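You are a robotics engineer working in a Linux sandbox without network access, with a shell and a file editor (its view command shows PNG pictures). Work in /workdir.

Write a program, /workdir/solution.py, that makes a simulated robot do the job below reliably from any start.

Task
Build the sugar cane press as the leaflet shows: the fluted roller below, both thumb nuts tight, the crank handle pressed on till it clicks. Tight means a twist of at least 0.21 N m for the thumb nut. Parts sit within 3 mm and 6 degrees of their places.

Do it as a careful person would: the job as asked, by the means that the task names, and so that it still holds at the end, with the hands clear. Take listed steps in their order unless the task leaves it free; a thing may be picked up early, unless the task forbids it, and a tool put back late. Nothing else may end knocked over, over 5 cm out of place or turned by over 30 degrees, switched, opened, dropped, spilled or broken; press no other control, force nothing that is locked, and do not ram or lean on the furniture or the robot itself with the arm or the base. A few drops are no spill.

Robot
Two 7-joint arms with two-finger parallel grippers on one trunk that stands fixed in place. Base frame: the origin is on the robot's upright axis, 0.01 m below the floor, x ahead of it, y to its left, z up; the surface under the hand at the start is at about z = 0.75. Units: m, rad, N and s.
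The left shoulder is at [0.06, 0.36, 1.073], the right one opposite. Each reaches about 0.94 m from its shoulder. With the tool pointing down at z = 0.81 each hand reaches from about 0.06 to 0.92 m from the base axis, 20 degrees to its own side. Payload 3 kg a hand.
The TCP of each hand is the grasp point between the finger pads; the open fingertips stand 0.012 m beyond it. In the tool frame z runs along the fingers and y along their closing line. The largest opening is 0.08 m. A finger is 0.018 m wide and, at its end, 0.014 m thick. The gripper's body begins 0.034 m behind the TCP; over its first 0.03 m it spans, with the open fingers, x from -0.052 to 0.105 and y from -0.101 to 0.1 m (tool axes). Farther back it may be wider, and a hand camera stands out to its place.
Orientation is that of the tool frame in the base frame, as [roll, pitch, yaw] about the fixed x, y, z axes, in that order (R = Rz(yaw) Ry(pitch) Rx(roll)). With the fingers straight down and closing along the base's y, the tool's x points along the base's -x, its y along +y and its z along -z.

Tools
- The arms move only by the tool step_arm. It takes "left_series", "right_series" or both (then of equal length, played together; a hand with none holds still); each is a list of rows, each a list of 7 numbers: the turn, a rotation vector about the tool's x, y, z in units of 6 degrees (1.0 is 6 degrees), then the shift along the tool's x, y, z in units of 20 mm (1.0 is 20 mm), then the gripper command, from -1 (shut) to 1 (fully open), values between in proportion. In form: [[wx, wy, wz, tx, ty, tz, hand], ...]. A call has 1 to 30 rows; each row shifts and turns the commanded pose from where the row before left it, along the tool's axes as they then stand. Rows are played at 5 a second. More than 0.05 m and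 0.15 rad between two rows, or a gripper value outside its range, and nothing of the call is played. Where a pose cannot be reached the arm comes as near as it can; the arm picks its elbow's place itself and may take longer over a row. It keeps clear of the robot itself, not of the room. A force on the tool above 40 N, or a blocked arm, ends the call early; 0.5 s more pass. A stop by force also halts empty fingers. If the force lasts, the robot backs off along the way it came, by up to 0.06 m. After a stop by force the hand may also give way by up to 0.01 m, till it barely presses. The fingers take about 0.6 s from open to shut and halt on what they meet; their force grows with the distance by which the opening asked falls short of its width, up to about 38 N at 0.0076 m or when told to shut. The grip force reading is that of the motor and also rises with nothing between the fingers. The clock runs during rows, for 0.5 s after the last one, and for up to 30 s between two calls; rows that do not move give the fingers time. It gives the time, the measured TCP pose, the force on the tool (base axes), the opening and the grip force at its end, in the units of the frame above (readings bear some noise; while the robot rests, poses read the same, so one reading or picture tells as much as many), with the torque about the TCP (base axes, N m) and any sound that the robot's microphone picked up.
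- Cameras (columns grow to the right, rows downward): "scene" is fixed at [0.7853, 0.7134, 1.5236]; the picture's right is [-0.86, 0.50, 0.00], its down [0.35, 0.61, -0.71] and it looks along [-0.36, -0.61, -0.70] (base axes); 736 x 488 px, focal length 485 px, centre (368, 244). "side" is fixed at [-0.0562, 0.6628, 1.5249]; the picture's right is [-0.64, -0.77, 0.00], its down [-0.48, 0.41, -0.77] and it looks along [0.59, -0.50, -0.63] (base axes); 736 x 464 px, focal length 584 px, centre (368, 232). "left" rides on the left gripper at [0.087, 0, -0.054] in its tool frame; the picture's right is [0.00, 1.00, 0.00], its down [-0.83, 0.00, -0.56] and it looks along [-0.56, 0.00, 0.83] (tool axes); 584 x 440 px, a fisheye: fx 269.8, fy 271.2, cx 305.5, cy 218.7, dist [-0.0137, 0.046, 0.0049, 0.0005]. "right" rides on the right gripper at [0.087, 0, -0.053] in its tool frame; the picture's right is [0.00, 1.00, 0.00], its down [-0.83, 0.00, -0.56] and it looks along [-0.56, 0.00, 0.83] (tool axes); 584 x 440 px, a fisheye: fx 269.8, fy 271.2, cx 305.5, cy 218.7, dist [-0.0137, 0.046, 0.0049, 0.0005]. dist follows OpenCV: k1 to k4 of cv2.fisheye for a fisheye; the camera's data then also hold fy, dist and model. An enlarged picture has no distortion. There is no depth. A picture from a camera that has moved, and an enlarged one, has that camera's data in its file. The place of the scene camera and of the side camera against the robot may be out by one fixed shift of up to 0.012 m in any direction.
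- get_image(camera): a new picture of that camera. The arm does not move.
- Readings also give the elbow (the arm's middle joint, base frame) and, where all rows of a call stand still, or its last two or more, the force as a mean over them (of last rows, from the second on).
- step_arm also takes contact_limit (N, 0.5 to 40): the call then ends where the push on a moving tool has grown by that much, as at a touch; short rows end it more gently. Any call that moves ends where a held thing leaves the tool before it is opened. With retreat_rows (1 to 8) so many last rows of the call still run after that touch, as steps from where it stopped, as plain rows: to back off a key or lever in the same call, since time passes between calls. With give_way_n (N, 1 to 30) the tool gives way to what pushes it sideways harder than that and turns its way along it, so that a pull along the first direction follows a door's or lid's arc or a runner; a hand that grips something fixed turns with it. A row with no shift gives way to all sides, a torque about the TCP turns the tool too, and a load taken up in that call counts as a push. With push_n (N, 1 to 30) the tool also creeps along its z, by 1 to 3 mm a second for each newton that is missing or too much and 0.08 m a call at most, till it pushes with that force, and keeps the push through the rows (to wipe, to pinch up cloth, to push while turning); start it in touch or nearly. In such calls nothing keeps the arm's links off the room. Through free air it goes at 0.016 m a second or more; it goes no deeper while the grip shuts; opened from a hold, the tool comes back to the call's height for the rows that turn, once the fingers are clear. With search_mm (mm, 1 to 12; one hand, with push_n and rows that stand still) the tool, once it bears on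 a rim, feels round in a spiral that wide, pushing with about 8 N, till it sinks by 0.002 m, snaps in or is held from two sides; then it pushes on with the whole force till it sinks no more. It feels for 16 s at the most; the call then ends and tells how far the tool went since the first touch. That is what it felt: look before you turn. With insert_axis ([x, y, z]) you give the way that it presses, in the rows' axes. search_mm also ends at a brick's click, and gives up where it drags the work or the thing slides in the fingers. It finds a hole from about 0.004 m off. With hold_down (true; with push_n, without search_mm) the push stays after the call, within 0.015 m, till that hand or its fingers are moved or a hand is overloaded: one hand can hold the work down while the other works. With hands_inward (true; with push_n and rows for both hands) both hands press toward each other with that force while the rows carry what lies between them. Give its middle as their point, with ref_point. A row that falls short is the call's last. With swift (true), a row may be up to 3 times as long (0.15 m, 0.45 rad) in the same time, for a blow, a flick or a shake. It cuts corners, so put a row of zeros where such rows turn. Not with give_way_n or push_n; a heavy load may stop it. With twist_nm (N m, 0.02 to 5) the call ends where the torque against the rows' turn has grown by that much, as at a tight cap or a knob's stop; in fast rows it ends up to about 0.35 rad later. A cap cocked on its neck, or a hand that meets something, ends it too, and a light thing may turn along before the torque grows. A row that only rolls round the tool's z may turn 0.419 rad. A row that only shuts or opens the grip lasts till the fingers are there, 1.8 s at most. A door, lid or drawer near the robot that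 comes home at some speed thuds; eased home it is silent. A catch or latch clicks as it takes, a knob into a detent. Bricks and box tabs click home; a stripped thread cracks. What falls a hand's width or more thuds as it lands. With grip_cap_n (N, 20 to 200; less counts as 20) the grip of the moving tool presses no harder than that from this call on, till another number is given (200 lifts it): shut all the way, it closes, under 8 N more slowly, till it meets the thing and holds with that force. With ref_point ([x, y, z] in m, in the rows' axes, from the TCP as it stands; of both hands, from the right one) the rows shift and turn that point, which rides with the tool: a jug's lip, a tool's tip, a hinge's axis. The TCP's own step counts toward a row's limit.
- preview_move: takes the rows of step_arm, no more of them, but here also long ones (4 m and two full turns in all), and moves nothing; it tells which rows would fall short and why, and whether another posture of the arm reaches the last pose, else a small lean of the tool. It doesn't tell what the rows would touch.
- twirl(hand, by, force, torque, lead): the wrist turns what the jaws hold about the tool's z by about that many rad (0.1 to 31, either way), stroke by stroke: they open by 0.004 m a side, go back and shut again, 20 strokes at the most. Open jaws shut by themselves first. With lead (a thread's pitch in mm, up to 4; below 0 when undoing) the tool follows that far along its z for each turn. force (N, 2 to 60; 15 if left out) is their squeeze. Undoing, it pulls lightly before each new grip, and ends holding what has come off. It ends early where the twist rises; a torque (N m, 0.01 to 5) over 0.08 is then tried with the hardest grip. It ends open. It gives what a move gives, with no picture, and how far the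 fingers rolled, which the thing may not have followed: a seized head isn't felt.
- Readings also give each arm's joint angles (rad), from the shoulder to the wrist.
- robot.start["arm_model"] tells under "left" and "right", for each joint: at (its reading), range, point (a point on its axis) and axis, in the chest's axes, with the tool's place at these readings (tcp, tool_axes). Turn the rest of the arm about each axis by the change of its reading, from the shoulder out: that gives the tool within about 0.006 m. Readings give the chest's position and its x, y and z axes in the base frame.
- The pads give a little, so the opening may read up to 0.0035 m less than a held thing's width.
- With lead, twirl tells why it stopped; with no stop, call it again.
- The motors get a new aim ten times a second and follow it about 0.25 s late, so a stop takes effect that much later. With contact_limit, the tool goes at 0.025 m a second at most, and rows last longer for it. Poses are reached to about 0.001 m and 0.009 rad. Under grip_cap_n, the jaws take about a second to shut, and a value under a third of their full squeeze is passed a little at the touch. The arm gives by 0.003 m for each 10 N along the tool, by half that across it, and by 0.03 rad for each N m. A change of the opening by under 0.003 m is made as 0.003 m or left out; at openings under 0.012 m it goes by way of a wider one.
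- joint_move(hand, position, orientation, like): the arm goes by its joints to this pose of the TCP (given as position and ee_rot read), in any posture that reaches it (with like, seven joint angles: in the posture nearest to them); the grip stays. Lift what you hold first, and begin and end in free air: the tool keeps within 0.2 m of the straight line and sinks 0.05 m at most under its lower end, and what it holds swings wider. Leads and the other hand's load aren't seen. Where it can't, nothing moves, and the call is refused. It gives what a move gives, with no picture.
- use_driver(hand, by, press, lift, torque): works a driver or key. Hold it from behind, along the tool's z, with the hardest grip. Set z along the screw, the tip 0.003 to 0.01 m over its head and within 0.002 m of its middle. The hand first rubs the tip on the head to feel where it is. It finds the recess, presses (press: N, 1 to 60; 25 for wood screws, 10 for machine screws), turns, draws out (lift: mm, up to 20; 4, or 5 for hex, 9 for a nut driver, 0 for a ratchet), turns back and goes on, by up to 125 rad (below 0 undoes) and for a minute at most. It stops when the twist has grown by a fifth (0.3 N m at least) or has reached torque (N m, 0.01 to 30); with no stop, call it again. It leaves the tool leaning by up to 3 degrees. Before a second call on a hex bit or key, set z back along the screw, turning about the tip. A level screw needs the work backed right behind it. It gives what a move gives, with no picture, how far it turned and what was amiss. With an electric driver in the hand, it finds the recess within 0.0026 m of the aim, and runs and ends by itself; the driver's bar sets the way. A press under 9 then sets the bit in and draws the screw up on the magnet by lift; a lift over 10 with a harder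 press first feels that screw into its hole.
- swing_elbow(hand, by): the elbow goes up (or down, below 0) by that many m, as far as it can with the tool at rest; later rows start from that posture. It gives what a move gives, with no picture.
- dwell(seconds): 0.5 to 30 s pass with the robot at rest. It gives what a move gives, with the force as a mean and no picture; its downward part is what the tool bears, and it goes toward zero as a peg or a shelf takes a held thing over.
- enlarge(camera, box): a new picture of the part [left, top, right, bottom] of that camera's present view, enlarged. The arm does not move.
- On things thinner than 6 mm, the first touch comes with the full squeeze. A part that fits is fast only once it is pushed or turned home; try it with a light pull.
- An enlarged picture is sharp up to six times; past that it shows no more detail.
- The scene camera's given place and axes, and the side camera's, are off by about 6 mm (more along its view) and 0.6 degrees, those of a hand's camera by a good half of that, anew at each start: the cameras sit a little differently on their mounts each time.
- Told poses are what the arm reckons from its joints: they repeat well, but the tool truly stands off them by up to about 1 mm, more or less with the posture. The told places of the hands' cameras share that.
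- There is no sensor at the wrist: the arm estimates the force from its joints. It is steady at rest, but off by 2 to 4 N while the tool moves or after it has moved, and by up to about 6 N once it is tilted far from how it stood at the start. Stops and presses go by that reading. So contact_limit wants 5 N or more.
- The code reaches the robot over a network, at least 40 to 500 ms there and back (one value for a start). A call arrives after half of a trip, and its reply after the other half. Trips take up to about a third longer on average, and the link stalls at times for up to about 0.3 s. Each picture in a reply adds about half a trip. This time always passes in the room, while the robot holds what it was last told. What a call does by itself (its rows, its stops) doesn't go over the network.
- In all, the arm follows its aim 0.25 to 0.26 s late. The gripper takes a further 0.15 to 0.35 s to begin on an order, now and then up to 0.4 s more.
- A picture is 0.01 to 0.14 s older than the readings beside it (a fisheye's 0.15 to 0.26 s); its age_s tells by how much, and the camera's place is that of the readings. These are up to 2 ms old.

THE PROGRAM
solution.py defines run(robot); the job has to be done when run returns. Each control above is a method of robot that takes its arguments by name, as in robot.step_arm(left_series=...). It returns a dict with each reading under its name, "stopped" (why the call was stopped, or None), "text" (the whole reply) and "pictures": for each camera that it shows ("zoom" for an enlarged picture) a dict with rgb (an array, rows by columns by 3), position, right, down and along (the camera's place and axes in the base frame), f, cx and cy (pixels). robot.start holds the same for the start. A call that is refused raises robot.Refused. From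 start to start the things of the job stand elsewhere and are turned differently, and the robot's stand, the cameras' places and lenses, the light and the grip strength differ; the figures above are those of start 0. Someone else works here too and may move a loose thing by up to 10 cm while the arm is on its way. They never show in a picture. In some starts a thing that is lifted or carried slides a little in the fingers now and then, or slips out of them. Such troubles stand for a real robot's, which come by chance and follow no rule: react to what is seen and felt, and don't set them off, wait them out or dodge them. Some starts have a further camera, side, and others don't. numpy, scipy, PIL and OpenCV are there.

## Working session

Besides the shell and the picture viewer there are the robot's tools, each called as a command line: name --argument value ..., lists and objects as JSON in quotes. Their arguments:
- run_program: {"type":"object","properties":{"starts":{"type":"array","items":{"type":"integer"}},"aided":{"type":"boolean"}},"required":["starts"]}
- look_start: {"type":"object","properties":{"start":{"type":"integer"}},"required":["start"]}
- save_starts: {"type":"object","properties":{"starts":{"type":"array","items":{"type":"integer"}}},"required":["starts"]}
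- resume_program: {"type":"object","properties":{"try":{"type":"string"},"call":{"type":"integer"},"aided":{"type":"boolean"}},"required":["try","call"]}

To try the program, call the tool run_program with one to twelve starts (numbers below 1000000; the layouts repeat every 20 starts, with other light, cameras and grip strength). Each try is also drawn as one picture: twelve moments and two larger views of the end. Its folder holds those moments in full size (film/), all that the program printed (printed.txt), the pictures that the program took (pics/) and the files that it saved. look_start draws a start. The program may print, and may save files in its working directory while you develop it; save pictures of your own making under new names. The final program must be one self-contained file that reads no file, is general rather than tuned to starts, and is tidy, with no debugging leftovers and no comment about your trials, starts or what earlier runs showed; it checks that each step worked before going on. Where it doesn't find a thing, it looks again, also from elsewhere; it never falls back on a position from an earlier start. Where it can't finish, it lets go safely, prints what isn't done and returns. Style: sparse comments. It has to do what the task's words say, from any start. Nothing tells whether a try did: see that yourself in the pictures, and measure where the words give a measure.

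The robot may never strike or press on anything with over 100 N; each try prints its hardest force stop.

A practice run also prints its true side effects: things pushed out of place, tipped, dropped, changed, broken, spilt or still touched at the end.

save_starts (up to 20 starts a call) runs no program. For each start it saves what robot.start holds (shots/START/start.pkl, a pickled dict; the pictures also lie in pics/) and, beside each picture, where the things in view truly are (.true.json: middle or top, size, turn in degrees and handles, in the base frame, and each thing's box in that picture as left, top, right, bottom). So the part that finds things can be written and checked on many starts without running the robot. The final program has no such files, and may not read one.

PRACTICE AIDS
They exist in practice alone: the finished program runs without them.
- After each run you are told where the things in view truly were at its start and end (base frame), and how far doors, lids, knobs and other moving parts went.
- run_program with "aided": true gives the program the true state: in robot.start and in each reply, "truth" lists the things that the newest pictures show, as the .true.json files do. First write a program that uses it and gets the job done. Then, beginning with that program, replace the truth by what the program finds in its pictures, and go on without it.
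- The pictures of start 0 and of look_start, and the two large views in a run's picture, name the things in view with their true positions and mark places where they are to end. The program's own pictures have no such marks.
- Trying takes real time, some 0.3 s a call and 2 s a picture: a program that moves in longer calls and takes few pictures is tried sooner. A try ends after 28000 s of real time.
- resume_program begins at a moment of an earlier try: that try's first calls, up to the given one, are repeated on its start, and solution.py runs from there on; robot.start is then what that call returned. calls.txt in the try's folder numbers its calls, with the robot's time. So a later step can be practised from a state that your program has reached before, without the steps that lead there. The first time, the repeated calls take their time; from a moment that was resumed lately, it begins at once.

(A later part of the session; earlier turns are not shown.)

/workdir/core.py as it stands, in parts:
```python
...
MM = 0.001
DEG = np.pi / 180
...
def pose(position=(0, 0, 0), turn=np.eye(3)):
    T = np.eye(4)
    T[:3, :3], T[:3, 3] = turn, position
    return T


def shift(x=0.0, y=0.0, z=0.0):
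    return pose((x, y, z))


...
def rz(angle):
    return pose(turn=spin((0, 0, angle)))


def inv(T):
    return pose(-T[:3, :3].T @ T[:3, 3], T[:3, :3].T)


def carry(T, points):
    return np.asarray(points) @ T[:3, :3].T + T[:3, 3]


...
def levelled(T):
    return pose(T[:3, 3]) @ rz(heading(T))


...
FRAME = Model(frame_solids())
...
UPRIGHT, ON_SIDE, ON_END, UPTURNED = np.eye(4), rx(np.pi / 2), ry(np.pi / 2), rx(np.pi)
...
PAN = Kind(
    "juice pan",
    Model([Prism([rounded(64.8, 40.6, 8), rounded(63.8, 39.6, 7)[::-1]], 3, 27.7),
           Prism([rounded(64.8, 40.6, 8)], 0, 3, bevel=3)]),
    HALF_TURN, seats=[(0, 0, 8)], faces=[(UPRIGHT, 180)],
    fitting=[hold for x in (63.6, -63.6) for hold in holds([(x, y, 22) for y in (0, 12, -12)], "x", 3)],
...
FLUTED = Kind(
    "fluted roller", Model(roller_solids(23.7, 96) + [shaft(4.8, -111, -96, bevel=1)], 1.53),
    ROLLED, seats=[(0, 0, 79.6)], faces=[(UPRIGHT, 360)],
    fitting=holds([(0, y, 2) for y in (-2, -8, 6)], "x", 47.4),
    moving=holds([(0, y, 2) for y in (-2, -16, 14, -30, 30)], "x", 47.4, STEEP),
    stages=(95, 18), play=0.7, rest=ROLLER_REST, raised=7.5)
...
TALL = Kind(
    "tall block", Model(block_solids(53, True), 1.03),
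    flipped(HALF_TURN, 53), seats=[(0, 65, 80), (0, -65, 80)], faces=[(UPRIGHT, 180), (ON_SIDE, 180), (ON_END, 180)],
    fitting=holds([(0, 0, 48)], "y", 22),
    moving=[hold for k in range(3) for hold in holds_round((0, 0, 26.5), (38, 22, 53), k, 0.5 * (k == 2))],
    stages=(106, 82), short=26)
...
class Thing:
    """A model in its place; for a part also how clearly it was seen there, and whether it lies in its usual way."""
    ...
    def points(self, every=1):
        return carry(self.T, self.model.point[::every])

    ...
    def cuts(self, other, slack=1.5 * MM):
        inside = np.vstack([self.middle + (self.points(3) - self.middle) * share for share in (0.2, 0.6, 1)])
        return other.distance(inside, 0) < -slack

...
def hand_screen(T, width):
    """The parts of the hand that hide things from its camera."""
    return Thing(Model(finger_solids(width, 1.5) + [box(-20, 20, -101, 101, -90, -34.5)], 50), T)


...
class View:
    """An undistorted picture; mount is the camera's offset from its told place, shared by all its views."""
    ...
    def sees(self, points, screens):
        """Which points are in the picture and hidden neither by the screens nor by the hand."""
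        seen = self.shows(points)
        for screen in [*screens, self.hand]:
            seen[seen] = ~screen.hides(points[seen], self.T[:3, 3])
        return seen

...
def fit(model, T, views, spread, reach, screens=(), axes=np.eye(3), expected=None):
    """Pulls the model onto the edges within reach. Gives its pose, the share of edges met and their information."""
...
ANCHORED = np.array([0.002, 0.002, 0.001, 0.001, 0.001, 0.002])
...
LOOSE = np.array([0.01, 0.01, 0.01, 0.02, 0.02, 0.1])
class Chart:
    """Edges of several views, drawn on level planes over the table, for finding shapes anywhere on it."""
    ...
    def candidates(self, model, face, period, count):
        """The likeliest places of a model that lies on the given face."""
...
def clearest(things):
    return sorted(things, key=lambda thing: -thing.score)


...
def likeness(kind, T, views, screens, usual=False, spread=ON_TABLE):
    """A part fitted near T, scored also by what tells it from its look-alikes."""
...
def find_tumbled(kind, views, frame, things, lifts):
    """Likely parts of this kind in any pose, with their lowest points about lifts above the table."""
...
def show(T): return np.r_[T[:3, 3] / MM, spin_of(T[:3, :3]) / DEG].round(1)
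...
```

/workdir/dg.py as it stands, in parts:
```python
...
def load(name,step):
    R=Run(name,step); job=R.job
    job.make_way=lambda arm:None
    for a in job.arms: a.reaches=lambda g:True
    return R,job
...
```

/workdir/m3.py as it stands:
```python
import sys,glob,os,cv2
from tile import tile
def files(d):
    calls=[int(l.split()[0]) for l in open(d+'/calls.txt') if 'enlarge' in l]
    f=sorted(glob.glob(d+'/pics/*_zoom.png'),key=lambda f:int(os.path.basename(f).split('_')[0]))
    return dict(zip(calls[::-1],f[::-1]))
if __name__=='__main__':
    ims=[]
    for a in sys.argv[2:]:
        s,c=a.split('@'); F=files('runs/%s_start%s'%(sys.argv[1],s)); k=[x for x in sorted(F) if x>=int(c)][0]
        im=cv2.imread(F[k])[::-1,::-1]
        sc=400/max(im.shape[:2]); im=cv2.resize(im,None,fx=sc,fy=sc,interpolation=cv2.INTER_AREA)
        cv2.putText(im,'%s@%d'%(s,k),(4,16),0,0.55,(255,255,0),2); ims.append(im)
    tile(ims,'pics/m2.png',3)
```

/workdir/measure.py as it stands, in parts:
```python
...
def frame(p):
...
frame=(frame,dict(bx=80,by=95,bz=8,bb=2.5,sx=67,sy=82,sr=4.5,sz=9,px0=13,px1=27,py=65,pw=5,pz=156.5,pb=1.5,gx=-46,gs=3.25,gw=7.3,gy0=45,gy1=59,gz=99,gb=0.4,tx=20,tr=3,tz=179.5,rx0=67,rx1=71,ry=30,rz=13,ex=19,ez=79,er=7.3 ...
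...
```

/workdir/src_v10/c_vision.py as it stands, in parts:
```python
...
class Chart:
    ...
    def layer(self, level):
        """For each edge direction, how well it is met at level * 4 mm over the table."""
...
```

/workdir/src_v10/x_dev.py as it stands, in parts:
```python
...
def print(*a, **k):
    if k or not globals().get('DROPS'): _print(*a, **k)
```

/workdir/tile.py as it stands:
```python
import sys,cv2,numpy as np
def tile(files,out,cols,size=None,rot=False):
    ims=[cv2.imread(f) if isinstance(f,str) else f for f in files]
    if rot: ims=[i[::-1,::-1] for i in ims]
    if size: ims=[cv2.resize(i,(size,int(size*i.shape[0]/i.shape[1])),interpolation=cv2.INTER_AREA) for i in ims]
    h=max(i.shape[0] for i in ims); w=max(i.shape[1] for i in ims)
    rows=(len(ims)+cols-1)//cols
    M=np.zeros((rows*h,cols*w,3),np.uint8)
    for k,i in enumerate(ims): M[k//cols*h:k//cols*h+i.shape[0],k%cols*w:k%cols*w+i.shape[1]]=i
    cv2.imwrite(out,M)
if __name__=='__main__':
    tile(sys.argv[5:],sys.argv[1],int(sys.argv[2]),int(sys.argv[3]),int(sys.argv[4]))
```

View /workdir/pics/m2.png

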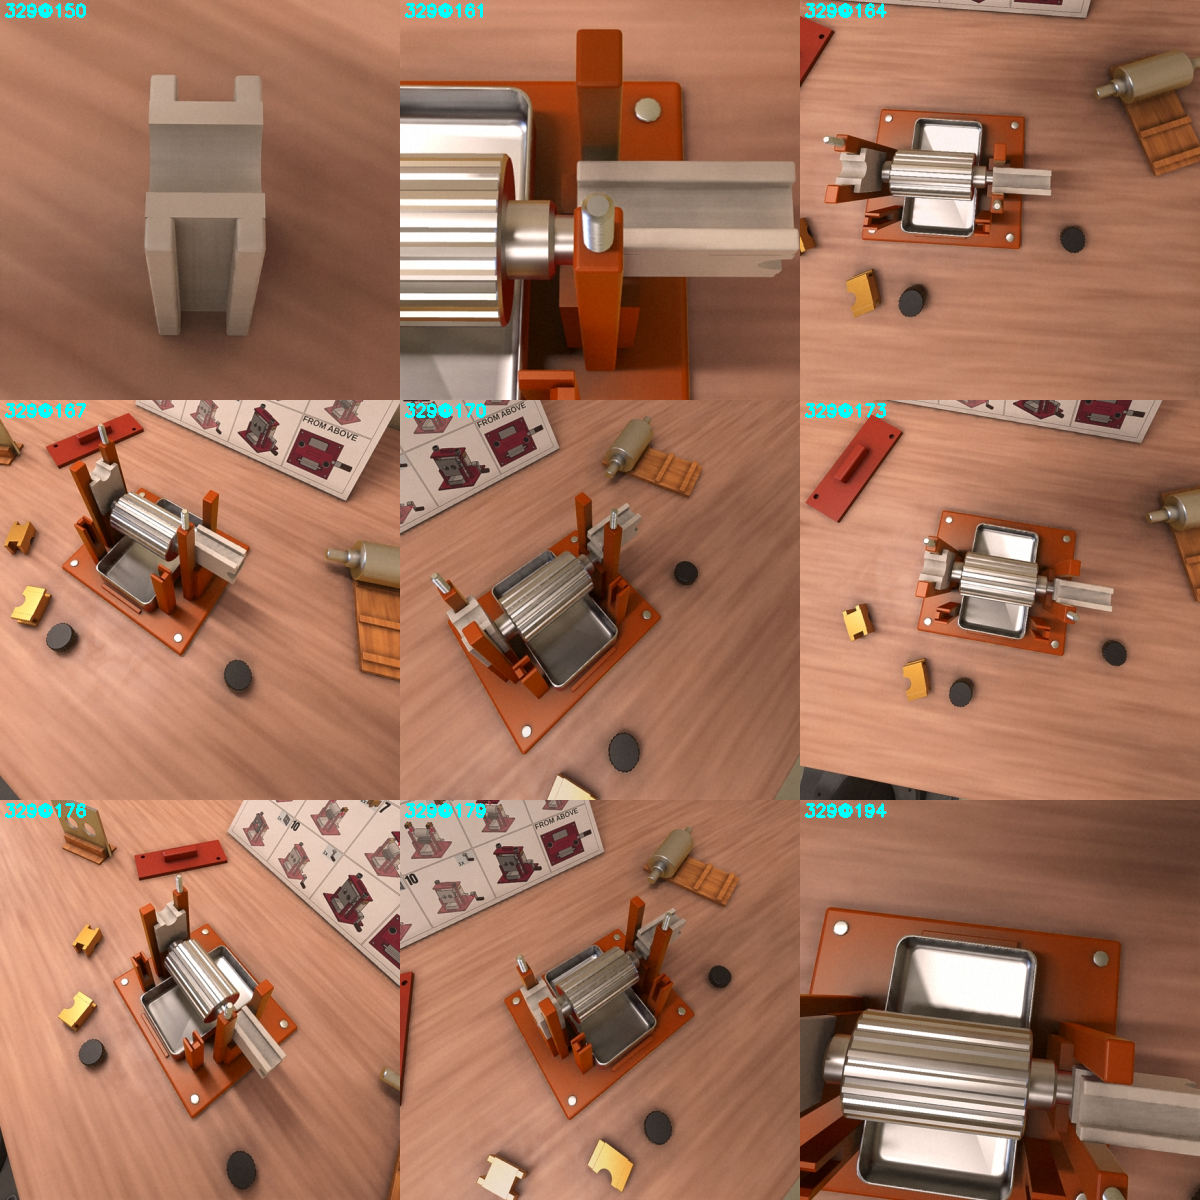

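```bash
cd /workdir && cat t34.py; cat dg.py; cat mk.py; cat src/x_dev.py src/x_run.py; python3 -c "
import json;d=json.load(open('start0/pics/000_scene.true.json')) if __import__('os').path.exists('start0/pics/000_scene.true.json') else None;print(d and str(d)[:600])"; ls shots/0/pics
```

```text
import sys,json,cv2,numpy as np
from core import *
from m3 import files
np.set_printoptions(precision=1,suppress=True,linewidth=200)
E={ # nuts, talls, shorts, bridge, pan (x,y), nut z
'310':([(584,-18),(554,-150),(574,-149),(563,-19),(564,-19),(574,-149),(570,-84)],(569,-82),913),
'311':([(533,-95),(503,-228),(514,-96),(524,-226),(513,-97),(523,-226),(518,-161)],(518,-161),911),
'312':([(506,-26),(471,-158),(486,-27),(492,-157),(491,-157),(486,-26),(489,-92)],(487,-92),913),
'313':([(544,-18),(490,-143),(524,-16),(510,-145),(524,-16),(510,-145),(518,-81)],(518,-81),908),
'314':([(604,-140),(549,-264),(569,-267),(584,-137),(569,-267),(584,-137),(577,-202)],(577,-201),925),
'315':([(485,-108),(437,-236),(457,-237),(465,-107),(464,-108),(458,-237),(461,-173)],(461,-172),911),
'316':([(742,-99),(706,-230),(722,-99),(726,-230),(726,-230),(722,-99),(724,-165)],(724,-167),911),
'317':([(540,-56),(486,-181),(506,-183),(520,-53),(506,-182),(520,-53),(514,-119)],(513,-118),910),
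'318':([(524,-124),(491,-256),(511,-254),(504,-124),(510,-255),(504,-125),(508,-190)],(507,-190),925),
'319':([(502,-48),(464,-179),(482,-48),(484,-179),(481,-49),(484,-179),(483,-114)],(484,-114),914)}
nothing=Thing(NUT.model,shift(5,5,5))
for s in sys.argv[1:]:
    P,pan,z=E[s]; P=np.array(P,float); c=P.mean(0); d=P[0]-P[1]; a=np.arctan2(d[1],d[0])-np.arctan2(130,40)
    F0=shift(*c/1000,(z-175)/1000)@rz(a); F=files('runs/044_start'+s); out=[]
    for k in sorted(F):
        if k<70: continue
        p=json.load(open(F[k][:-3]+'json')); p['rgb']=cv2.imread(F[k])[...,::-1]
        v=View(p,np.zeros(6),nothing)
        if v.shows(carry(F0@PAN.seats[0],PAN.model.point)).mean()<0.8: continue
        T=sweep(FRAME,F0,[v],grid(x=(0.008,0.001),y=(0.008,0.001)),0.001)
        T,sc,_=fit(FRAME,T,[v],np.array([.004,.004,.004,.006,.006,.01]),0.003)
        Q,ps,_=fit(PAN.model,T@PAN.seats[0],[v],RESTING,0.003,[Thing(FRAME,T)])
        if ps>0.6 and sc>0.5: out.append('%d:%.1f,%.1f'%(k,*(offset(PAN.seats[0],inv(T)@Q)*UNITS)[:2]))
    print(s,*out,'TRUE',carry(inv(F0),np.r_[pan,0]/1000)[:2]*1000)
from offv import *
from why import why
names=lambda t:t.kind.name if t.kind else [k for k,m in MODELS.items() if m is t.model][0]
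def load(name,step):
    R=Run(name,step); job=R.job
    job.make_way=lambda arm:None
    for a in job.arms: a.reaches=lambda g:True
    return R,job
def listing(job):
    for t in job.things(): print('  ',names(t),show(t.T),round(t.score,2))
def survey_views(R,close=False):
    log=[l.split() for l in open(R.d+'/log.txt')]; out=[]
    for w in log:
        if len(w)>2 and w[1]=='calibrated':
            cs=sorted(R.files)
            out+=[R.view(c,w[2],0.08) for c in ([c for c in cs if c<=int(w[0])][-4:] if close else [c for c in cs if c>int(w[0])][:4])]
    return out
RUNS=[os.path.basename(os.path.dirname(f)) for f in sorted(glob.glob('runs/0*/state00.pkl')) if int(f[5:8])>=17]
import os,sys,base64,pickle
# mk.py LAST [run_dir step]
src=''.join(open('src/'+f).read() for f in ('a_geom.py','b_parts.py','c_vision.py','d_arm.py','e_task.py','x_dev.py'))
open('core.py','w').write(src)
st=''
if len(sys.argv)>2:
    b=open('runs/%s/state%02d.pkl'%(sys.argv[2],int(sys.argv[3])),'rb').read(); st=base64.b64encode(b).decode(); print('resume at call',pickle.loads(b)['calls'])
open('solution.py','w').write(src+'STATE=%r\nLAST=%s\nDROPS=%s\n'%(st,sys.argv[1],os.environ.get('DROPS','{}'))+open('src/x_run.py').read())

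# ---- dev
import pickle, time, traceback, os, base64
np.set_printoptions(precision=2, suppress=True, linewidth=220)
UNITS = np.array([1 / MM] * 3 + [1 / DEG] * 3)
DEV = dict(calls=0, snaps=0, log=None, truth={}, t=0)
def note(*a):
    if DEV['log']: print("%4d" % DEV['calls'], *a, file=DEV['log'], flush=True)
def show(T): return np.r_[T[:3, 3] / MM, spin_of(T[:3, :3]) / DEG].round(1)
def snap(tag, view, *things):
    if not DEV['log']: return
    im = cv2.resize(np.ascontiguousarray(view.picture['rgb'][..., ::-1]), None, fx=1.5, fy=1.5, interpolation=cv2.INTER_CUBIC)
    for t, c in zip(things, [(0, 255, 0), (255, 255, 0)] * 9):
        o = Outline(t.model, t.T, view, [x for x in things if x is not t], 5000)
        if len(o.points):
            for u, v in o.placed(t.T)[1]: cv2.circle(im, (int(round((u + .5) * 1.5 - .5)), int(round((v + .5) * 1.5 - .5))), 1, c, -1)
    DEV['snaps'] += 1
    cv2.imwrite("s%04d_%s.jpg" % (view.call, tag), im[::-1, ::-1], [1, 85])
class Spy:
    def __init__(self, robot): self.robot, self.start, self.Refused = robot, robot.start, robot.Refused
    def __getattr__(self, name):
        def f(**k):
            DEV['calls'] += 1
            try: r = getattr(self.robot, name)(**k)
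            except self.Refused as e: note("REFUSED", name, e); raise
            if r.get('stopped') and 'as much as was asked' not in r['stopped']: note("STOP", name, r['stopped'])
            if name == 'preview_move' and 'fall short' in r['text']: note("PREVIEW", r['text'][:300].replace('\n', ' | '))
            if name == 'step_arm': [note("SHORT", l[:200]) for l in r['text'].split('\n') if 'out of reach' in l]
            for key in r:
                if 'sound' in key or 'hear' in key: note("SOUND", key, r[key])
            if 'truth' in r and DEV.get('lost') and name == 'enlarge':
                what, F = DEV.pop('lost'); DEV['calls'] += 1
                seen = [t for x in (r['truth'], self.robot.get_image(camera='scene')['truth']) for t in (sum(x.values(), []) if isinstance(x, dict) else x)]
                for c, t in {tuple((carry(inv(F), t['centre']) / MM).round().astype(int).tolist()): t for t in seen if t['name'] == what}.items():
                    note("TRUE", what, c, ((np.array(t['foot_top_z']) - F[2, 3]) / MM).round(), round(t['yaw'] - heading(F) / DEG), 'tilt', t.get('tilt'))
            DEV['t'] = r.get('time_s', DEV['t'])
            for h in ('left', 'right'):
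                if h + '_elbow' in r and abs(r[h + '_elbow'][1]) > DEV.get(h, 0.5) + 0.02: DEV[h] = abs(r[h + '_elbow'][1]); note("ELBOW", h, r[h + '_elbow'])
            return r
        return f
MODELS = dict(FRAME=FRAME, LEAFLET=LEAFLET, ROLLER_REST=ROLLER_REST, PLATE_REST=PLATE_REST, SURROUNDINGS=SURROUNDINGS)
def dump(job, step):
    if not DEV['log']: return
    pack = lambda L: [(ORDER.index(t.kind) if t.kind else [k for k, m in MODELS.items() if m is t.model][0], t.T, t.score, t.usual) for t in L]
    start = job.arms[0].robot.start
    slim = {k: v for k, v in start.items() if k not in ('pictures', 'text', 'truth')}
    slim['pictures'] = {h: dict(start['pictures'][h], rgb=start['pictures'][h]['rgb'].shape) for h in ('left', 'right')}
    pickle.dump(dict(step=step, calls=DEV['calls'], start=slim, table=job.table, fixed=pack(job.fixed), built=pack(job.built), loose=pack(job.loose),
                     arms=[(a.mount, a.frame, a.opening) for a in job.arms]), open('state%02d.pkl' % step, 'wb'))
def restore(robot, d):
    now = robot.start
    for p in d['start']['pictures'].values(): p['rgb'] = np.zeros(p['rgb'], np.uint8)
    robot.start = d['start']; job = Assembly(robot)
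    job.arms[0].state.update(now)
    un = lambda L: [Thing(ORDER[k].model, T, ORDER[k], s, f if isinstance(f, bool) else f == 0) if isinstance(k, int) else Thing(MODELS[k], T, None, s, f) for k, T, s, f in L]
    job.table, job.fixed, job.built, job.loose = d['table'], un(d['fixed']), un(d['built']), un(d['loose']); job.frame, job.leaflet = job.fixed[:2]
    for a, (m, f, o) in zip(job.arms, d['arms']): a.mount, a.frame, a.opening = m, f, o
    DEV['calls'] = d['calls']
    if hasattr(robot, 'robot'): job.arms[0].call('dwell', seconds=0.5)
    return job

def chaos(transfer, route):
    drops = DEV.get('drops', {})
    if DEV.get('step') in drops and not transfer.stopover:
        lo, hi = drops.pop(DEV['step']); arm = transfer.arm
        poses = arm.course(route, 0.03, 0.14, eased=False); k = max(4, min(int(DEV['rng'].uniform(lo, hi) + len(poses) * (lo < 0)), len(poses) + 4)); poses += poses[-1:] * 4
        rows = arm.rows(poses[:k]); arm.opening = min(arm.width + (0.03 if transfer.part.kind is PAN else 0.012), 0.08)
        for r in rows[-4:]: r[6] = arm.opening / 0.04 - 1
        for i in range(-len(rows) // 30 * 30, 0, 30): arm.call("step_arm", **{arm.name + "_series": rows[i:i + 30 or None]})
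        lost = Thing(transfer.part.model, transfer.T, transfer.part.kind)
        note("CHAOS", k, len(poses) - 4, show(inv(arm.frame) @ transfer.T)); DEV['lost'] = (lost.kind.name, arm.frame)
        raise Setback("test drop")
_print = print
def print(*a, **k):
    if k or not globals().get('DROPS'): _print(*a, **k)
def run(robot):
    DEV.update(log=open('log.txt', 'w'), calls=0, drops=dict(DROPS), rng=np.random.default_rng(int(robot.start['left_position'][0] * 1e4)))
    robot = Spy(robot); t0 = time.time()
    try:
        if STATE:
            d = pickle.loads(base64.b64decode(STATE)); job = restore(robot, d); first = len(job.built)
        else:
            job = Assembly(robot); job.survey(); first = 0
        DEV['job'] = job
        steps = [(kind, seat) for kind in ORDER for seat in kind.seats]
        for n in range(first, LAST):
            DEV['step'] = n; dump(job, n); note("STEP", n, steps[n][0].name, DEV['t'], round(time.time() - t0))
            try: job.install(*steps[n])
            except Setback as e:
                note("FAILED", n, e)
                if not DROPS or n in (2, 3, 7) or job.carried: raise
                job.built.append(Thing(steps[n][0].model, shift(2.0), steps[n][0]))
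        dump(job, LAST)
        for a in job.arms: job.park(a)
        note('DONE', DEV['t'], round(time.time() - t0))
    except Exception as e:
        traceback.print_exc(file=DEV['log']); print('EXC', e)
    DEV['log'].close()
None
000_left.json
000_left.png
000_left.true.json
000_right.json
000_right.png
000_right.true.json
000_scene.json
000_scene.png
000_scene.true.json
000_side.json
000_side.png
000_side.true.json
```

```bash
cd /workdir && cat runs/051_start329/pics/$(ls runs/051_start329/pics | grep zoom.json | head -1); echo; cat offv.py; cat why.py; python3 - <<'E'
import json
d=json.load(open('shots/0/pics/000_scene.true.json'))
for t in (d if isinstance(d,list) else d.get('things',d)):
    print(str(t)[:330])
E
awk '{printf "%s:%s:%s ", $1,$2,substr($4,1,4)}' runs/051_start329/calls.txt | fold -w 200 | sed -n 1,4p
```

```text
{"position": [0.5492, -0.1007, 1.2097], "right": [-0.4711, 0.8821, 0.0017], "down": [0.8521, 0.4546, 0.2597], "along": [0.2284, 0.1237, -0.9657], "f": 470.1, "cx": 291.8, "cy": 448.0, "age_s": 0.227}
import pickle,sys,time,glob,os,re,json,types
from core import *
import core
from tile import tile
class Run:
    def __init__(s,name,step=0):
        s.d='runs/'+name
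        s.job=restore(types.SimpleNamespace(start={}),pickle.load(open(s.d+'/state%02d.pkl'%step,'rb')))
        calls=[int(l.split()[0]) for l in open(s.d+'/calls.txt') if 'enlarge' in l]
        files=sorted(glob.glob(s.d+'/pics/*_zoom.png'),key=lambda f:int(os.path.basename(f).split('_')[0]))
        s.files=dict(zip(calls[::-1],files[::-1]))
    def view(s,call,hand,width):
        f=s.files[call]; p=json.load(open(f[:-3]+'json')); p['rgb']=cv2.imread(f)[...,::-1]
        arm=s.job.arms[hand=='left']
        v=View(p,arm.mount,None); v.tool=v.told@inv(arm.camera); v.hand=hand_screen(v.tool,width); v.rgb=p['rgb']; v.arm=arm
        return v
def overlay(view,things,scale=1.5,screens=()):
    im=cv2.resize(np.ascontiguousarray(view.rgb[...,::-1]),None,fx=scale,fy=scale,interpolation=cv2.INTER_CUBIC)
    for t in things:
        o=Outline(t.model,t.T,view,screens,5000)
        if len(o.points):
            for u,v in o.placed(t.T)[1]: cv2.circle(im,(int(round((u+.5)*scale-.5)),int(round((v+.5)*scale-.5))),1,(0,255,0),-1)
    return im[::-1,::-1]
from lay import *
def prep(s,kind,near):
    job=make(s); F=job.frame.T
    part=min((p for p in job.loose if p.kind is kind),key=lambda p:np.linalg.norm(carry(inv(F),p.middle)[:2]-np.array(near)*MM))
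    for k in ORDER[:ORDER.index(kind)]:
        job.loose=[p for p in job.loose if p.kind is not k]; job.built+=[Thing(k.model,F@seat,k) for seat in k.seats]
    return job,part
def why(job,part,n=8):
    rows=[]; kind=part.kind
    P=[(h,part.T@S@h.G) for h in kind.moving+kind.fitting for S in kind.symmetries]
    P=[(h,T) for h,T in P if T[2,2]<-0.55 and abs(T[2,1])<0.55]
    E=job.effort([T for h,T in P]); names=lambda t:t.kind.name[:5] if t.kind else [k for k,m in MODELS.items() if m is t.model][0][:5]
    for (h,T),e in zip(P,E.T):
        pts=carry(T,np.vstack([HAND_BODY,finger_points(h.wide)]))
        d=min([(t.distance(pts,0.02),names(t)) for t in job.things(part)]+[(pts[:,2].min()-job.table+0.002,'table')])
        rows.append((round(d[0]/MM,1),d[1],e.round(1).tolist(),h.width,(job.arms[0].split(T)[3:]/DEG).round().tolist(),(h.G[:3,3]/MM).round().tolist()))
    rows.sort(key=lambda r:-r[0])
    for r in rows[:4]: print('  any',*r)
    for r in [r for r in rows if min(r[2])<99][:n]: print('  ok ',*r)
if __name__=='__main__':
  for a in ((8,NUT,(4,-112)),(16,TALL,(140,32)),(18,NUT,(156,-40)),(15,CRANK,(0,0))):
    job,part=prep(*a); print(a[0],show(part.T)); why(job,part,5)
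{'name': 'juice pan', 'centre': [0.348, 0.279, 0.764], 'size': [0.082, 0.13, 0.028], 'yaw': 4.0, 'tilt': 0, 'foot_top_z': [0.75, 0.778], 'box': [412, 275, 485, 342]}
{'name': 'fluted roller', 'centre': [0.557, -0.274, 0.781], 'size': [0.047, 0.047, 0.187], 'yaw': -180.0, 'tilt': 90, 'foot_top_z': [0.757, 0.805], 'box': [229, 165, 267, 206]}
{'name': 'smooth roller', 'centre': [0.639, -0.247, 0.781], 'size': [0.047, 0.047, 0.152], 'yaw': -177.0, 'tilt': 90, 'foot_top_z': [0.757, 0.805], 'box': [202, 183, 234, 220]}
{'name': 'tall block', 'centre': [0.331, 0.085, 0.776], 'size': [0.022, 0.038, 0.053], 'yaw': -156.0, 'tilt': 0, 'foot_top_z': [0.75, 0.803], 'box': [390, 226, 411, 255]}
{'name': 'short block', 'centre': [0.356, 0.153, 0.761], 'size': [0.022, 0.038, 0.024], 'yaw': 25.0, 'tilt': 0, 'foot_top_z': [0.75, 0.773], 'box': [398, 258, 419, 279]}
{'name': 'tall block', 'centre': [0.438, 0.405, 0.776], 'size': [0.022, 0.038, 0.053], 'yaw': 157.0, 'tilt': 0, 'foot_top_z': [0.75, 0.803], 'box': [440, 355, 461, 391]}
{'name': 'short block', 'centre': [0.528, 0.49, 0.761], 'size': [0.022, 0.038, 0.024], 'yaw': 61.0, 'tilt': 0, 'foot_top_z': [0.75, 0.773], 'box': [422, 435, 449, 456]}
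{'name': 'top bridge', 'centre': [0.559, 0.25, 0.763], 'size': [0.16, 0.056, 0.026], 'yaw': 171.0, 'tilt': 0, 'foot_top_z': [0.75, 0.776], 'box': [300, 320, 391, 372]}
{'name': 'feed plate', 'centre': [0.539, 0.38, 0.806], 'size': [0.104, 0.005, 0.1], 'yaw': -105.0, 'tilt': 0, 'foot_top_z': [0.756, 0.856], 'box': [382, 336, 406, 423]}
{'name': 'thumb nut', 'centre': [0.428, -0.368, 0.76], 'size': [0.028, 0.028, 0.02], 'yaw': -51.0, 'tilt': 0, 'foot_top_z': [0.75, 0.77], 'box': [275, 153, 286, 163]}
{'name': 'thumb nut', 'centre': [0.545, -0.143, 0.76], 'size': [0.028, 0.028, 0.02], 'yaw': -168.0, 'tilt': 0, 'foot_top_z': [0.75, 0.77], 'box': [265, 212, 278, 225]}
{'name': 'crank handle', 'centre': [0.415, -0.225, 0.762], 'size': [0.074, 0.024, 0.07], 'yaw': 25.0, 'tilt': 90, 'foot_top_z': [0.749, 0.774], 'box': [288, 176, 327, 194]}
{'name': 'cane press leaflet', 'centre': [0.826, -0.058, 0.882], 'size': [0.42, 0.193, 0.265], 'yaw': -84.0, 'tilt': 0, 'foot_top_z': [0.75, 1.015], 'box': [52, 145, 249, 392]}
{'name': 'plate rest', 'centre': [0.539, 0.38, 0.762], 'size': [0.09, 0.05, 0.024], 'yaw': -105.0, 'tilt': 0, 'foot_top_z': [0.75, 0.774], 'box': [371, 368, 414, 424]}
{'name': 'roller rest', 'centre': [0.597, -0.252, 0.756], 'size': [0.07, 0.15, 0.013], 'yaw': -84.0, 'tilt': 0, 'foot_top_z': [0.75, 0.763], 'box': [202, 190, 270, 223]}
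1:1.1:step 2:3.9:join 3:4.1:prev 4:6.9:step 5:7.0:enla 6:8.5:prev 7:11.1:step 8:11.3:enla 9:11.6:prev 10:15.4:step 11:15.5:enla 12:15.8:prev 13:19.4:step 14:19.6:enla 15:19.9:prev 16:23.5:step 17:23.7
:enla 18:24.6:prev 19:28.6:step 20:28.8:enla 21:29.1:prev 22:31.5:step 23:31.6:enla 24:31.9:prev 25:35.0:step 26:35.1:enla 27:35.4:prev 28:37.8:step 29:38.0:enla 30:40.7:join 31:40.8:prev 32:47.4:step
 33:47.6:enla 34:47.9:prev 35:51.5:step 36:51.6:enla 37:51.9:prev 38:55.8:step 39:55.9:enla 40:56.2:prev 41:59.8:step 42:60.0:enla 43:61.0:prev 44:64.6:step 45:64.8:enla 46:65.1:prev 47:67.7:step 48:6
7.8:enla 49:68.1:prev 50:71.0:step 51:71.1:enla 52:71.4:prev 53:73.8:step 54:74.0:enla 55:92.6:join 56:92.9:prev 57:99.2:step 58:99.3:enla 59:102.1:step 60:102.2:enla 61:104.5:step 62:105.9:step 63:10
```

```bash
cd /workdir && cp solution.py solution_v10.py && python3 mk.py 12 && cp solution_v10.py solution.py && cat > fin.py <<'E'
import sys,json,cv2,pickle,time,numpy as np
from core import *
from m3 import files
from offv import overlay
from tile import tile
CAM=pickle.load(open('shots/0/start.pkl','rb'))
def cam(name):
    l=CAM['pictures'][name]; T=pose(CAM[name+'_position'],Rotation.from_euler('xyz',CAM[name+'_ee_rot']).as_matrix())
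    return inv(T)@pose(l['position'],np.c_[l['right'],l['down'],l['along']])
class Final:
    def __init__(s,name): s.F=files('runs/'+name); s.mount=dict(left=np.zeros(6),right=np.zeros(6)); s.frame={}
    def view(s,k,hand,width=0.08):
        p=json.load(open(s.F[k][:-3]+'json')); p['rgb']=cv2.imread(s.F[k])[...,::-1]
        v=View(p,s.mount[hand],None); v.hand=hand_screen(v.told@inv(cam(hand)),width); v.rgb=p['rgb']; return v
    def calibrate(s,hand,calls,F0):
        s.frame[hand]=calibrate(F0,[s.view(k,hand) for k in calls],s.mount[hand]); return s.frame[hand]
E
cat > t38.py <<'E'
from fin import *
R=Final('051_start329'); F0=shift(.649,-.226,.734)@rz(3*DEG)
F=R.calibrate('right',(8,11,14,17),F0); print(show(F)); print(show(R.calibrate('left',(33,36,39,42),F0)))
F=levelled(F)
things=[Thing(FRAME,F)]+[Thing(k.model,F@k.seats[0],k) for k in (PAN,FLUTED,TALL)]
views=[R.view(k,sys.argv[1]) for k in (173,176,179)]
print([round(fit(FRAME,F,[v],ANCHORED/5,0.002)[1],2) for v in views])
T=F@shift(0,-0.086,0.102)@rz(np.pi/2)@ON_END@pose(-TALL.model.middle)
p=likeness(TALL,T,views,things,spread=LOOSE); print('true',p.score,show(inv(F)@p.T),carry(inv(F),p.middle)/MM,[p.cuts(t,0.003) for t in things])
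for v in views: print(v.sees(p.points(20),things).mean())
t=time.time()
for q in clearest(find_tumbled(TALL,views,F,things,np.arange(0.01,0.18,0.026)))[:6]: print(round(q.score,2),carry(inv(F),q.middle)/MM,show(inv(F)@q.T))
print(time.time()-t)
for v in views:
  for lift in (0.062,0.088,0.114):
    c=Chart([v],F[2,3]+lift,[],things)
    for g in c.candidates(TALL.model,TALL.faces[2][0],np.pi,2): print(lift,round(g.score,2),(carry(inv(F),g.middle)/MM).round(),end=' | ')
    print()
E
python3 t38.py left
```

```text
[ 649.  -226.1  733.4   -0.1    0.     3.4]
[ 648.7 -226.   734.3   -0.     0.     3.4]
[np.float64(0.33), np.float64(0.37), np.float64(0.26)]
true 0.3994963656888713 [  -0.1 -112.9   98.6  -69.2   69.3   69.1] [  0.01 -86.43  98.63] [np.False_, False, np.False_, False]
0.8536585365853658
0.7317073170731707
0.6097560975609756
0.41 [-32.58  -0.5  112.35] [-34.3 -24.5 123.5 -80.6  93.2  55.7]
0.34 [ 26.42   3.47 122.64] [ 28.2 -21.8 114.9 -57.3  58.   83.8]
0.33 [ 26.81   2.94 121.4 ] [ 27.7 -22.7 114.7 -58.   60.3  80.7]
0.32 [ 27.     4.08 119.74] [ 28.  -21.1 111.5 -55.5  57.4  82.3]
0.3 [ 69.16 250.18  11.59] [ 44.4 259.6  11.4  79.1  51.9  55.8]
35.08195090293884
0.062 0.56 [-39.   3.  81.] | 0.062 0.55 [31. -3. 81.] | 
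0.088 0.67 [ 29.   0. 107.] | 0.088 0.65 [-36.   1. 107.] | 
0.114 0.68 [ 27.  -0. 133.] | 0.114 0.65 [-33.   0. 133.] | 
0.062 0.52 [-75. -78.  81.] | 0.062 0.49 [  3. -13.  81.] | 
0.088 0.48 [ 68. 140. 107.] | 0.088 0.48 [ -4. -21. 107.] | 
0.114 0.51 [ 57. 116. 133.] | 0.114 0.45 [-14. -27. 133.] | 
0.062 0.58 [179. -70.  81.] | 0.062 0.53 [202.  12.  81.] | 
0.088 0.53 [   6. -177.  107.] | 0.088 0.53 [178.  16. 107.] | 
0.114 0.52 [152.  21. 133.] | 0.114 0.51 [  -4. -155.  133.] | 
```

```bash
cd /workdir && python3 t38.py right
```

```text
[ 649.  -226.1  733.4   -0.1    0.     3.4]
[ 648.7 -226.   734.3   -0.     0.     3.4]
[np.float64(0.72), np.float64(0.72), np.float64(0.74)]
true 0.8446897124232432 [  -1.4 -111.7  103.4  -70.3   67.4   67.6] [ -1.43 -85.16 103.49] [np.False_, False, False, False]
1.0
0.8536585365853658
0.7560975609756098
0.39 [ 24.48  -5.46 124.59] [ 22.4  20.8 127.8  97.   -0.8   7.5]
0.33 [ 70.09 245.22  13.23] [ 45.3 254.5  13.2  81.1  50.2  58.5]
0.32 [ 30.32   2.33 122.18] [ 30.9 -22.5 113.  -51.9  58.5  85.5]
0.29 [ 30.73   2.28 120.86] [ 30.  -22.8 112.2 -48.9  63.   86.4]
33.40365743637085
0.062 0.57 [-36.   2.  81.] | 0.062 0.55 [208. -89.  81.] | 
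0.088 0.59 [ 33.  -1. 107.] | 0.088 0.59 [192. -81. 107.] | 
0.114 0.65 [ 28.  -0. 133.] | 0.114 0.57 [-29.   0. 133.] | 
0.062 0.48 [  0. -11.  81.] | 0.062 0.47 [ 19. -23.  81.] | 
0.088 0.49 [ 71. 140. 107.] | 0.088 0.48 [-54. -31. 107.] | 
0.114 0.51 [ 60. 116. 133.] | 0.114 0.49 [-56. -41. 133.] | 
0.062 0.57 [179. -71.  81.] | 0.062 0.52 [201.   7.  81.] | 
0.088 0.53 [   8. -180.  107.] | 0.088 0.52 [178.  13. 107.] | 
0.114 0.51 [152.  18. 133.] | 0.114 0.5 [  -4. -155.  133.] | 
```

```bash
cd /workdir && cat t12.py; cat par.sh; cat cases.py | head -60; cat > t39.py <<'E'
from fin import *
R=Final('051_start329'); F0=shift(.649,-.226,.734)@rz(3*DEG)
F=levelled(R.calibrate('right',(8,11,14,17),F0))
things=[Thing(FRAME,F)]+[Thing(k.model,F@k.seats[0],k) for k in (PAN,FLUTED,TALL)]
views=[R.view(k,'right') for k in (173,176,179)]
true=np.array([-1.4,-85.2,103.5])
for vs in [[v] for v in views]+[views]:
  for lift in (0.076,0.082,0.088):
    c=Chart(vs,F[2,3]+lift,[],things)
    G=c.candidates(TALL.model,TALL.faces[2][0],np.pi,60)
    G=[g for g in G if np.abs(carry(inv(F),g.middle))[:2].max()<0.13]
    print(len(vs),lift,'top',round(G[0].score,2),[(n,round(g.score,2),(carry(inv(F),g.middle)/MM).round()) for n,g in enumerate(G) if np.linalg.norm(carry(inv(F),g.middle)/MM-true)<15])
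c=Chart(views[:1],F[2,3]+0.12,[],things); L=np.max(c.layer(0),0).clip(0).astype(np.uint8)*2
c=Chart(views,F[2,3]+0.12,[],things); M=np.max(c.layer(0),0).clip(0).astype(np.uint8)*2
tile([cv2.cvtColor(cv2.resize(x,None,fx=2,fy=2),cv2.COLOR_GRAY2BGR) for x in (L,M)],'pics/t39.png',2)
E
python3 t39.py
```

```text
from cases import *
C=pickle.load(open(sys.argv[1],'rb'))
for c in C[int(sys.argv[2])::2]:
    R,job,kind,V=open_case(c); t=time.time()
    gone=job.review(V); things=[x for x in job.things() if x.model is not SURROUNDINGS and (not x.kind or x.score>SURE)]
    F=sorted(find_tumbled(kind,V,job.frame.T,things,[0.004]),key=lambda p:-p.score)
    err=lambda p:min((np.linalg.norm(carry(inv(job.frame.T),p.middle)/MM-q),t) for q,t in c['true'])
    f=lambda p:'%.2f(e%d t%d/%d)'%(p.score,err(p)[0],np.arccos(p.T[2,2])/DEG,err(p)[1])
    vis=max(min(v.sees(carry(job.frame.T,q*MM)[None],[job.frame])[0] for v in V) for q,_ in c['true'])
    print(c['run'][9:],c['call'],kind.name[:5],'%.0fs'%(time.time()-t),'' if vis else 'hidden',*[f(p) for p in F[:1]],'|',*[f(p) for p in F[1:] if (err(p)[0]<6)!=(err(F[0])[0]<6)][:1],"gone",*["%s%.2f"%(p.kind.name[:3],p.score) for p in gone],flush=True)
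export OMP_NUM_THREADS=1 OPENBLAS_NUM_THREADS=1
python3 mk.py 12; (python3 $1 $2 0 $3 > o1.txt 2>&1 & python3 $1 $2 1 $3 > o2.txt 2>&1; wait); sort -k1,1n -k2,2n o1.txt o2.txt | cut -c1-200
from dg import *
STEPS=[(k,s) for k in ORDER for s in k.seats]
def best_hand(R,c):
    job=R.job; best=None
    for h in ('right','left'):
        v=R.view(c,h,0.08); sc=0
        for t in [job.frame,*job.loose]:
            if v.shows(t.points(9)).mean()>0.3: sc+=fit(t.model,t.T,[v],ANCHORED/8,0.001,[x for x in [job.frame] if x is not t])[1]
        if best is None or sc>best[0]: best=(sc,h)
    return best[1]
def collect(pattern,n=2):
    out=[]
    for d in sorted(glob.glob('runs/'+pattern)):
        L=[l.split() for l in open(d+'/log.txt')]
        for i,w in enumerate(L):
            if w[1:2]==['STEP']: step=int(w[2])
            if w[1:2]==['plan']: grasp=np.array(re.findall(r'-?\d+',' '.join(w).split('[')[1])[:2],float)*MM
            if w[1:2]==['CHAOS']:
                R=Run(d[5:],step); c=int(w[0]); cs=[x for x in sorted(R.files) if c<x<c+6*n+2][:n]
                tr=[' '.join(x) for x in L[i:i+7] if x[1:2]==['TRUE']]
                if len(cs)==n and tr and not any(x[1:2]==['carry'] for x in L[i:i+3]):
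                    out.append(dict(run=d[5:],step=step,call=c,views=[(x,best_hand(R,x)) for x in cs],grasp=grasp,
                        true=[(np.array(eval(re.search(r'\(.*\)',t)[0])),int(t.split()[-1])) for t in tr]))
    return out
def open_case(c):
    R,job=load(c['run'],c['step']); kind=STEPS[c['step']][0]
    mine=[p for p in job.loose if p.kind is kind]
    if mine: job.loose.remove(min(mine,key=lambda p:np.linalg.norm(p.middle[:2]-c['grasp'])))
    return R,job,kind,[R.view(x,h,0.08) for x,h in c['views']]
if __name__=='__main__':
    C=collect(sys.argv[1],int(sys.argv[3])); pickle.dump(C,open(sys.argv[2],'wb')); print(len(C))
1 0.076 top 0.57 [(2, np.float64(0.48), array([ -3., -88.,  95.]))]
1 0.082 top 0.59 [(2, np.float64(0.51), array([ -2., -86., 101.]))]
1 0.088 top 0.59 [(2, np.float64(0.53), array([ -2., -84., 107.])), (23, np.float64(0.25), array([ -2., -99., 107.]))]
1 0.076 top 0.49 [(4, np.float64(0.42), array([  0., -85.,  95.]))]
1 0.082 top 0.49 [(3, np.float64(0.43), array([ -2., -86., 101.]))]
1 0.088 top 0.48 [(3, np.float64(0.42), array([ -2., -87., 107.]))]
1 0.076 top 0.38 []
1 0.082 top 0.37 [(16, np.float64(0.25), array([ -1., -87., 101.]))]
1 0.088 top 0.38 [(10, np.float64(0.26), array([ -3., -83., 107.]))]
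3 0.076 top 0.35 [(1, np.float64(0.35), array([ -1., -86.,  95.]))]
3 0.082 top 0.42 [(0, np.float64(0.42), array([ -2., -85., 101.]))]
3 0.088 top 0.42 [(0, np.float64(0.42), array([ -2., -85., 107.]))]
```

View /workdir/pics/t39.png

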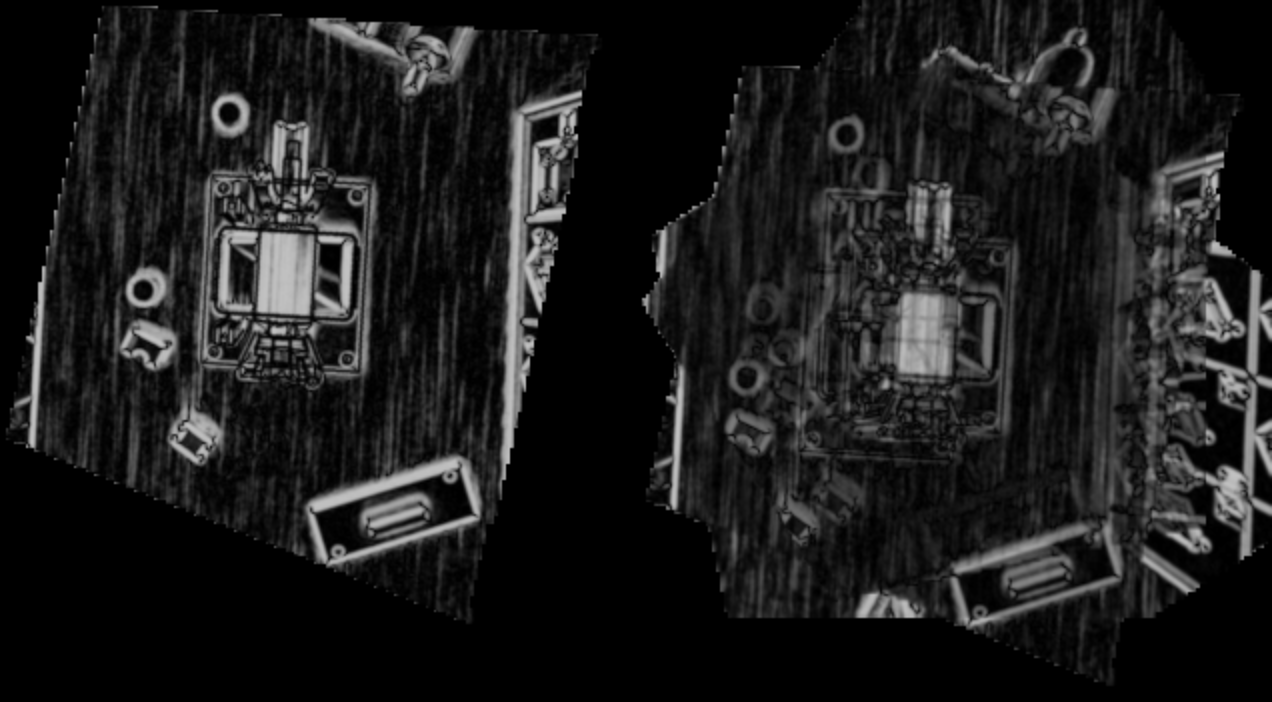

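```bash
cd /workdir && cat sumc.py; for r in $(ls runs | cut -c1-3 | sort -u); do n=$(cat runs/${r}_*/log.txt 2>/dev/null | grep -c CHAOS); f=$(cat runs/${r}_*/log.txt 2>/dev/null | grep -c FAILED); [ $n -gt 0 ] && echo -n "$r:$n/$f "; done; echo; du -sh runs; df -h . | tail -1
```

```text
import sys,glob,re
for d in sorted(glob.glob('runs/%s_*'%sys.argv[1])):
    out=[]; cur=None
    for l in open(d+'/log.txt'):
        w=l.split()
        if len(w)<2: continue
        if w[1]=='STEP': cur=dict(n=w[3][:5],c=int(w[0]),s=0,f='',d=0); out.append(cur)
        if cur:
            if w[0].isdigit(): cur['e']=int(w[0])
            if w[1]=='SETBACK' and 'test drop' not in l: cur['s']+=1
            if w[1]=='CHAOS': cur['d']+=1
            if w[1]=='FAILED': cur['f']='FAIL'
    print(d[-3:],*['%s@%d+%d%s%s'%(c['n'],c['c'],c['e']-c['c'],'/s%d'%c['s'] if c['s'] else '',c['f']) for c in out if c['s'] or c['f'] or c['e']-c['c']>125],'drops',sum(c['d'] for c in out))
022:1/0 023:1/0 024:1/0 030:56/26 032:109/12 037:101/8 040:53/18 041:10/2 
13G	runs
/dev/vda        252G   14G   68G  17% /
```

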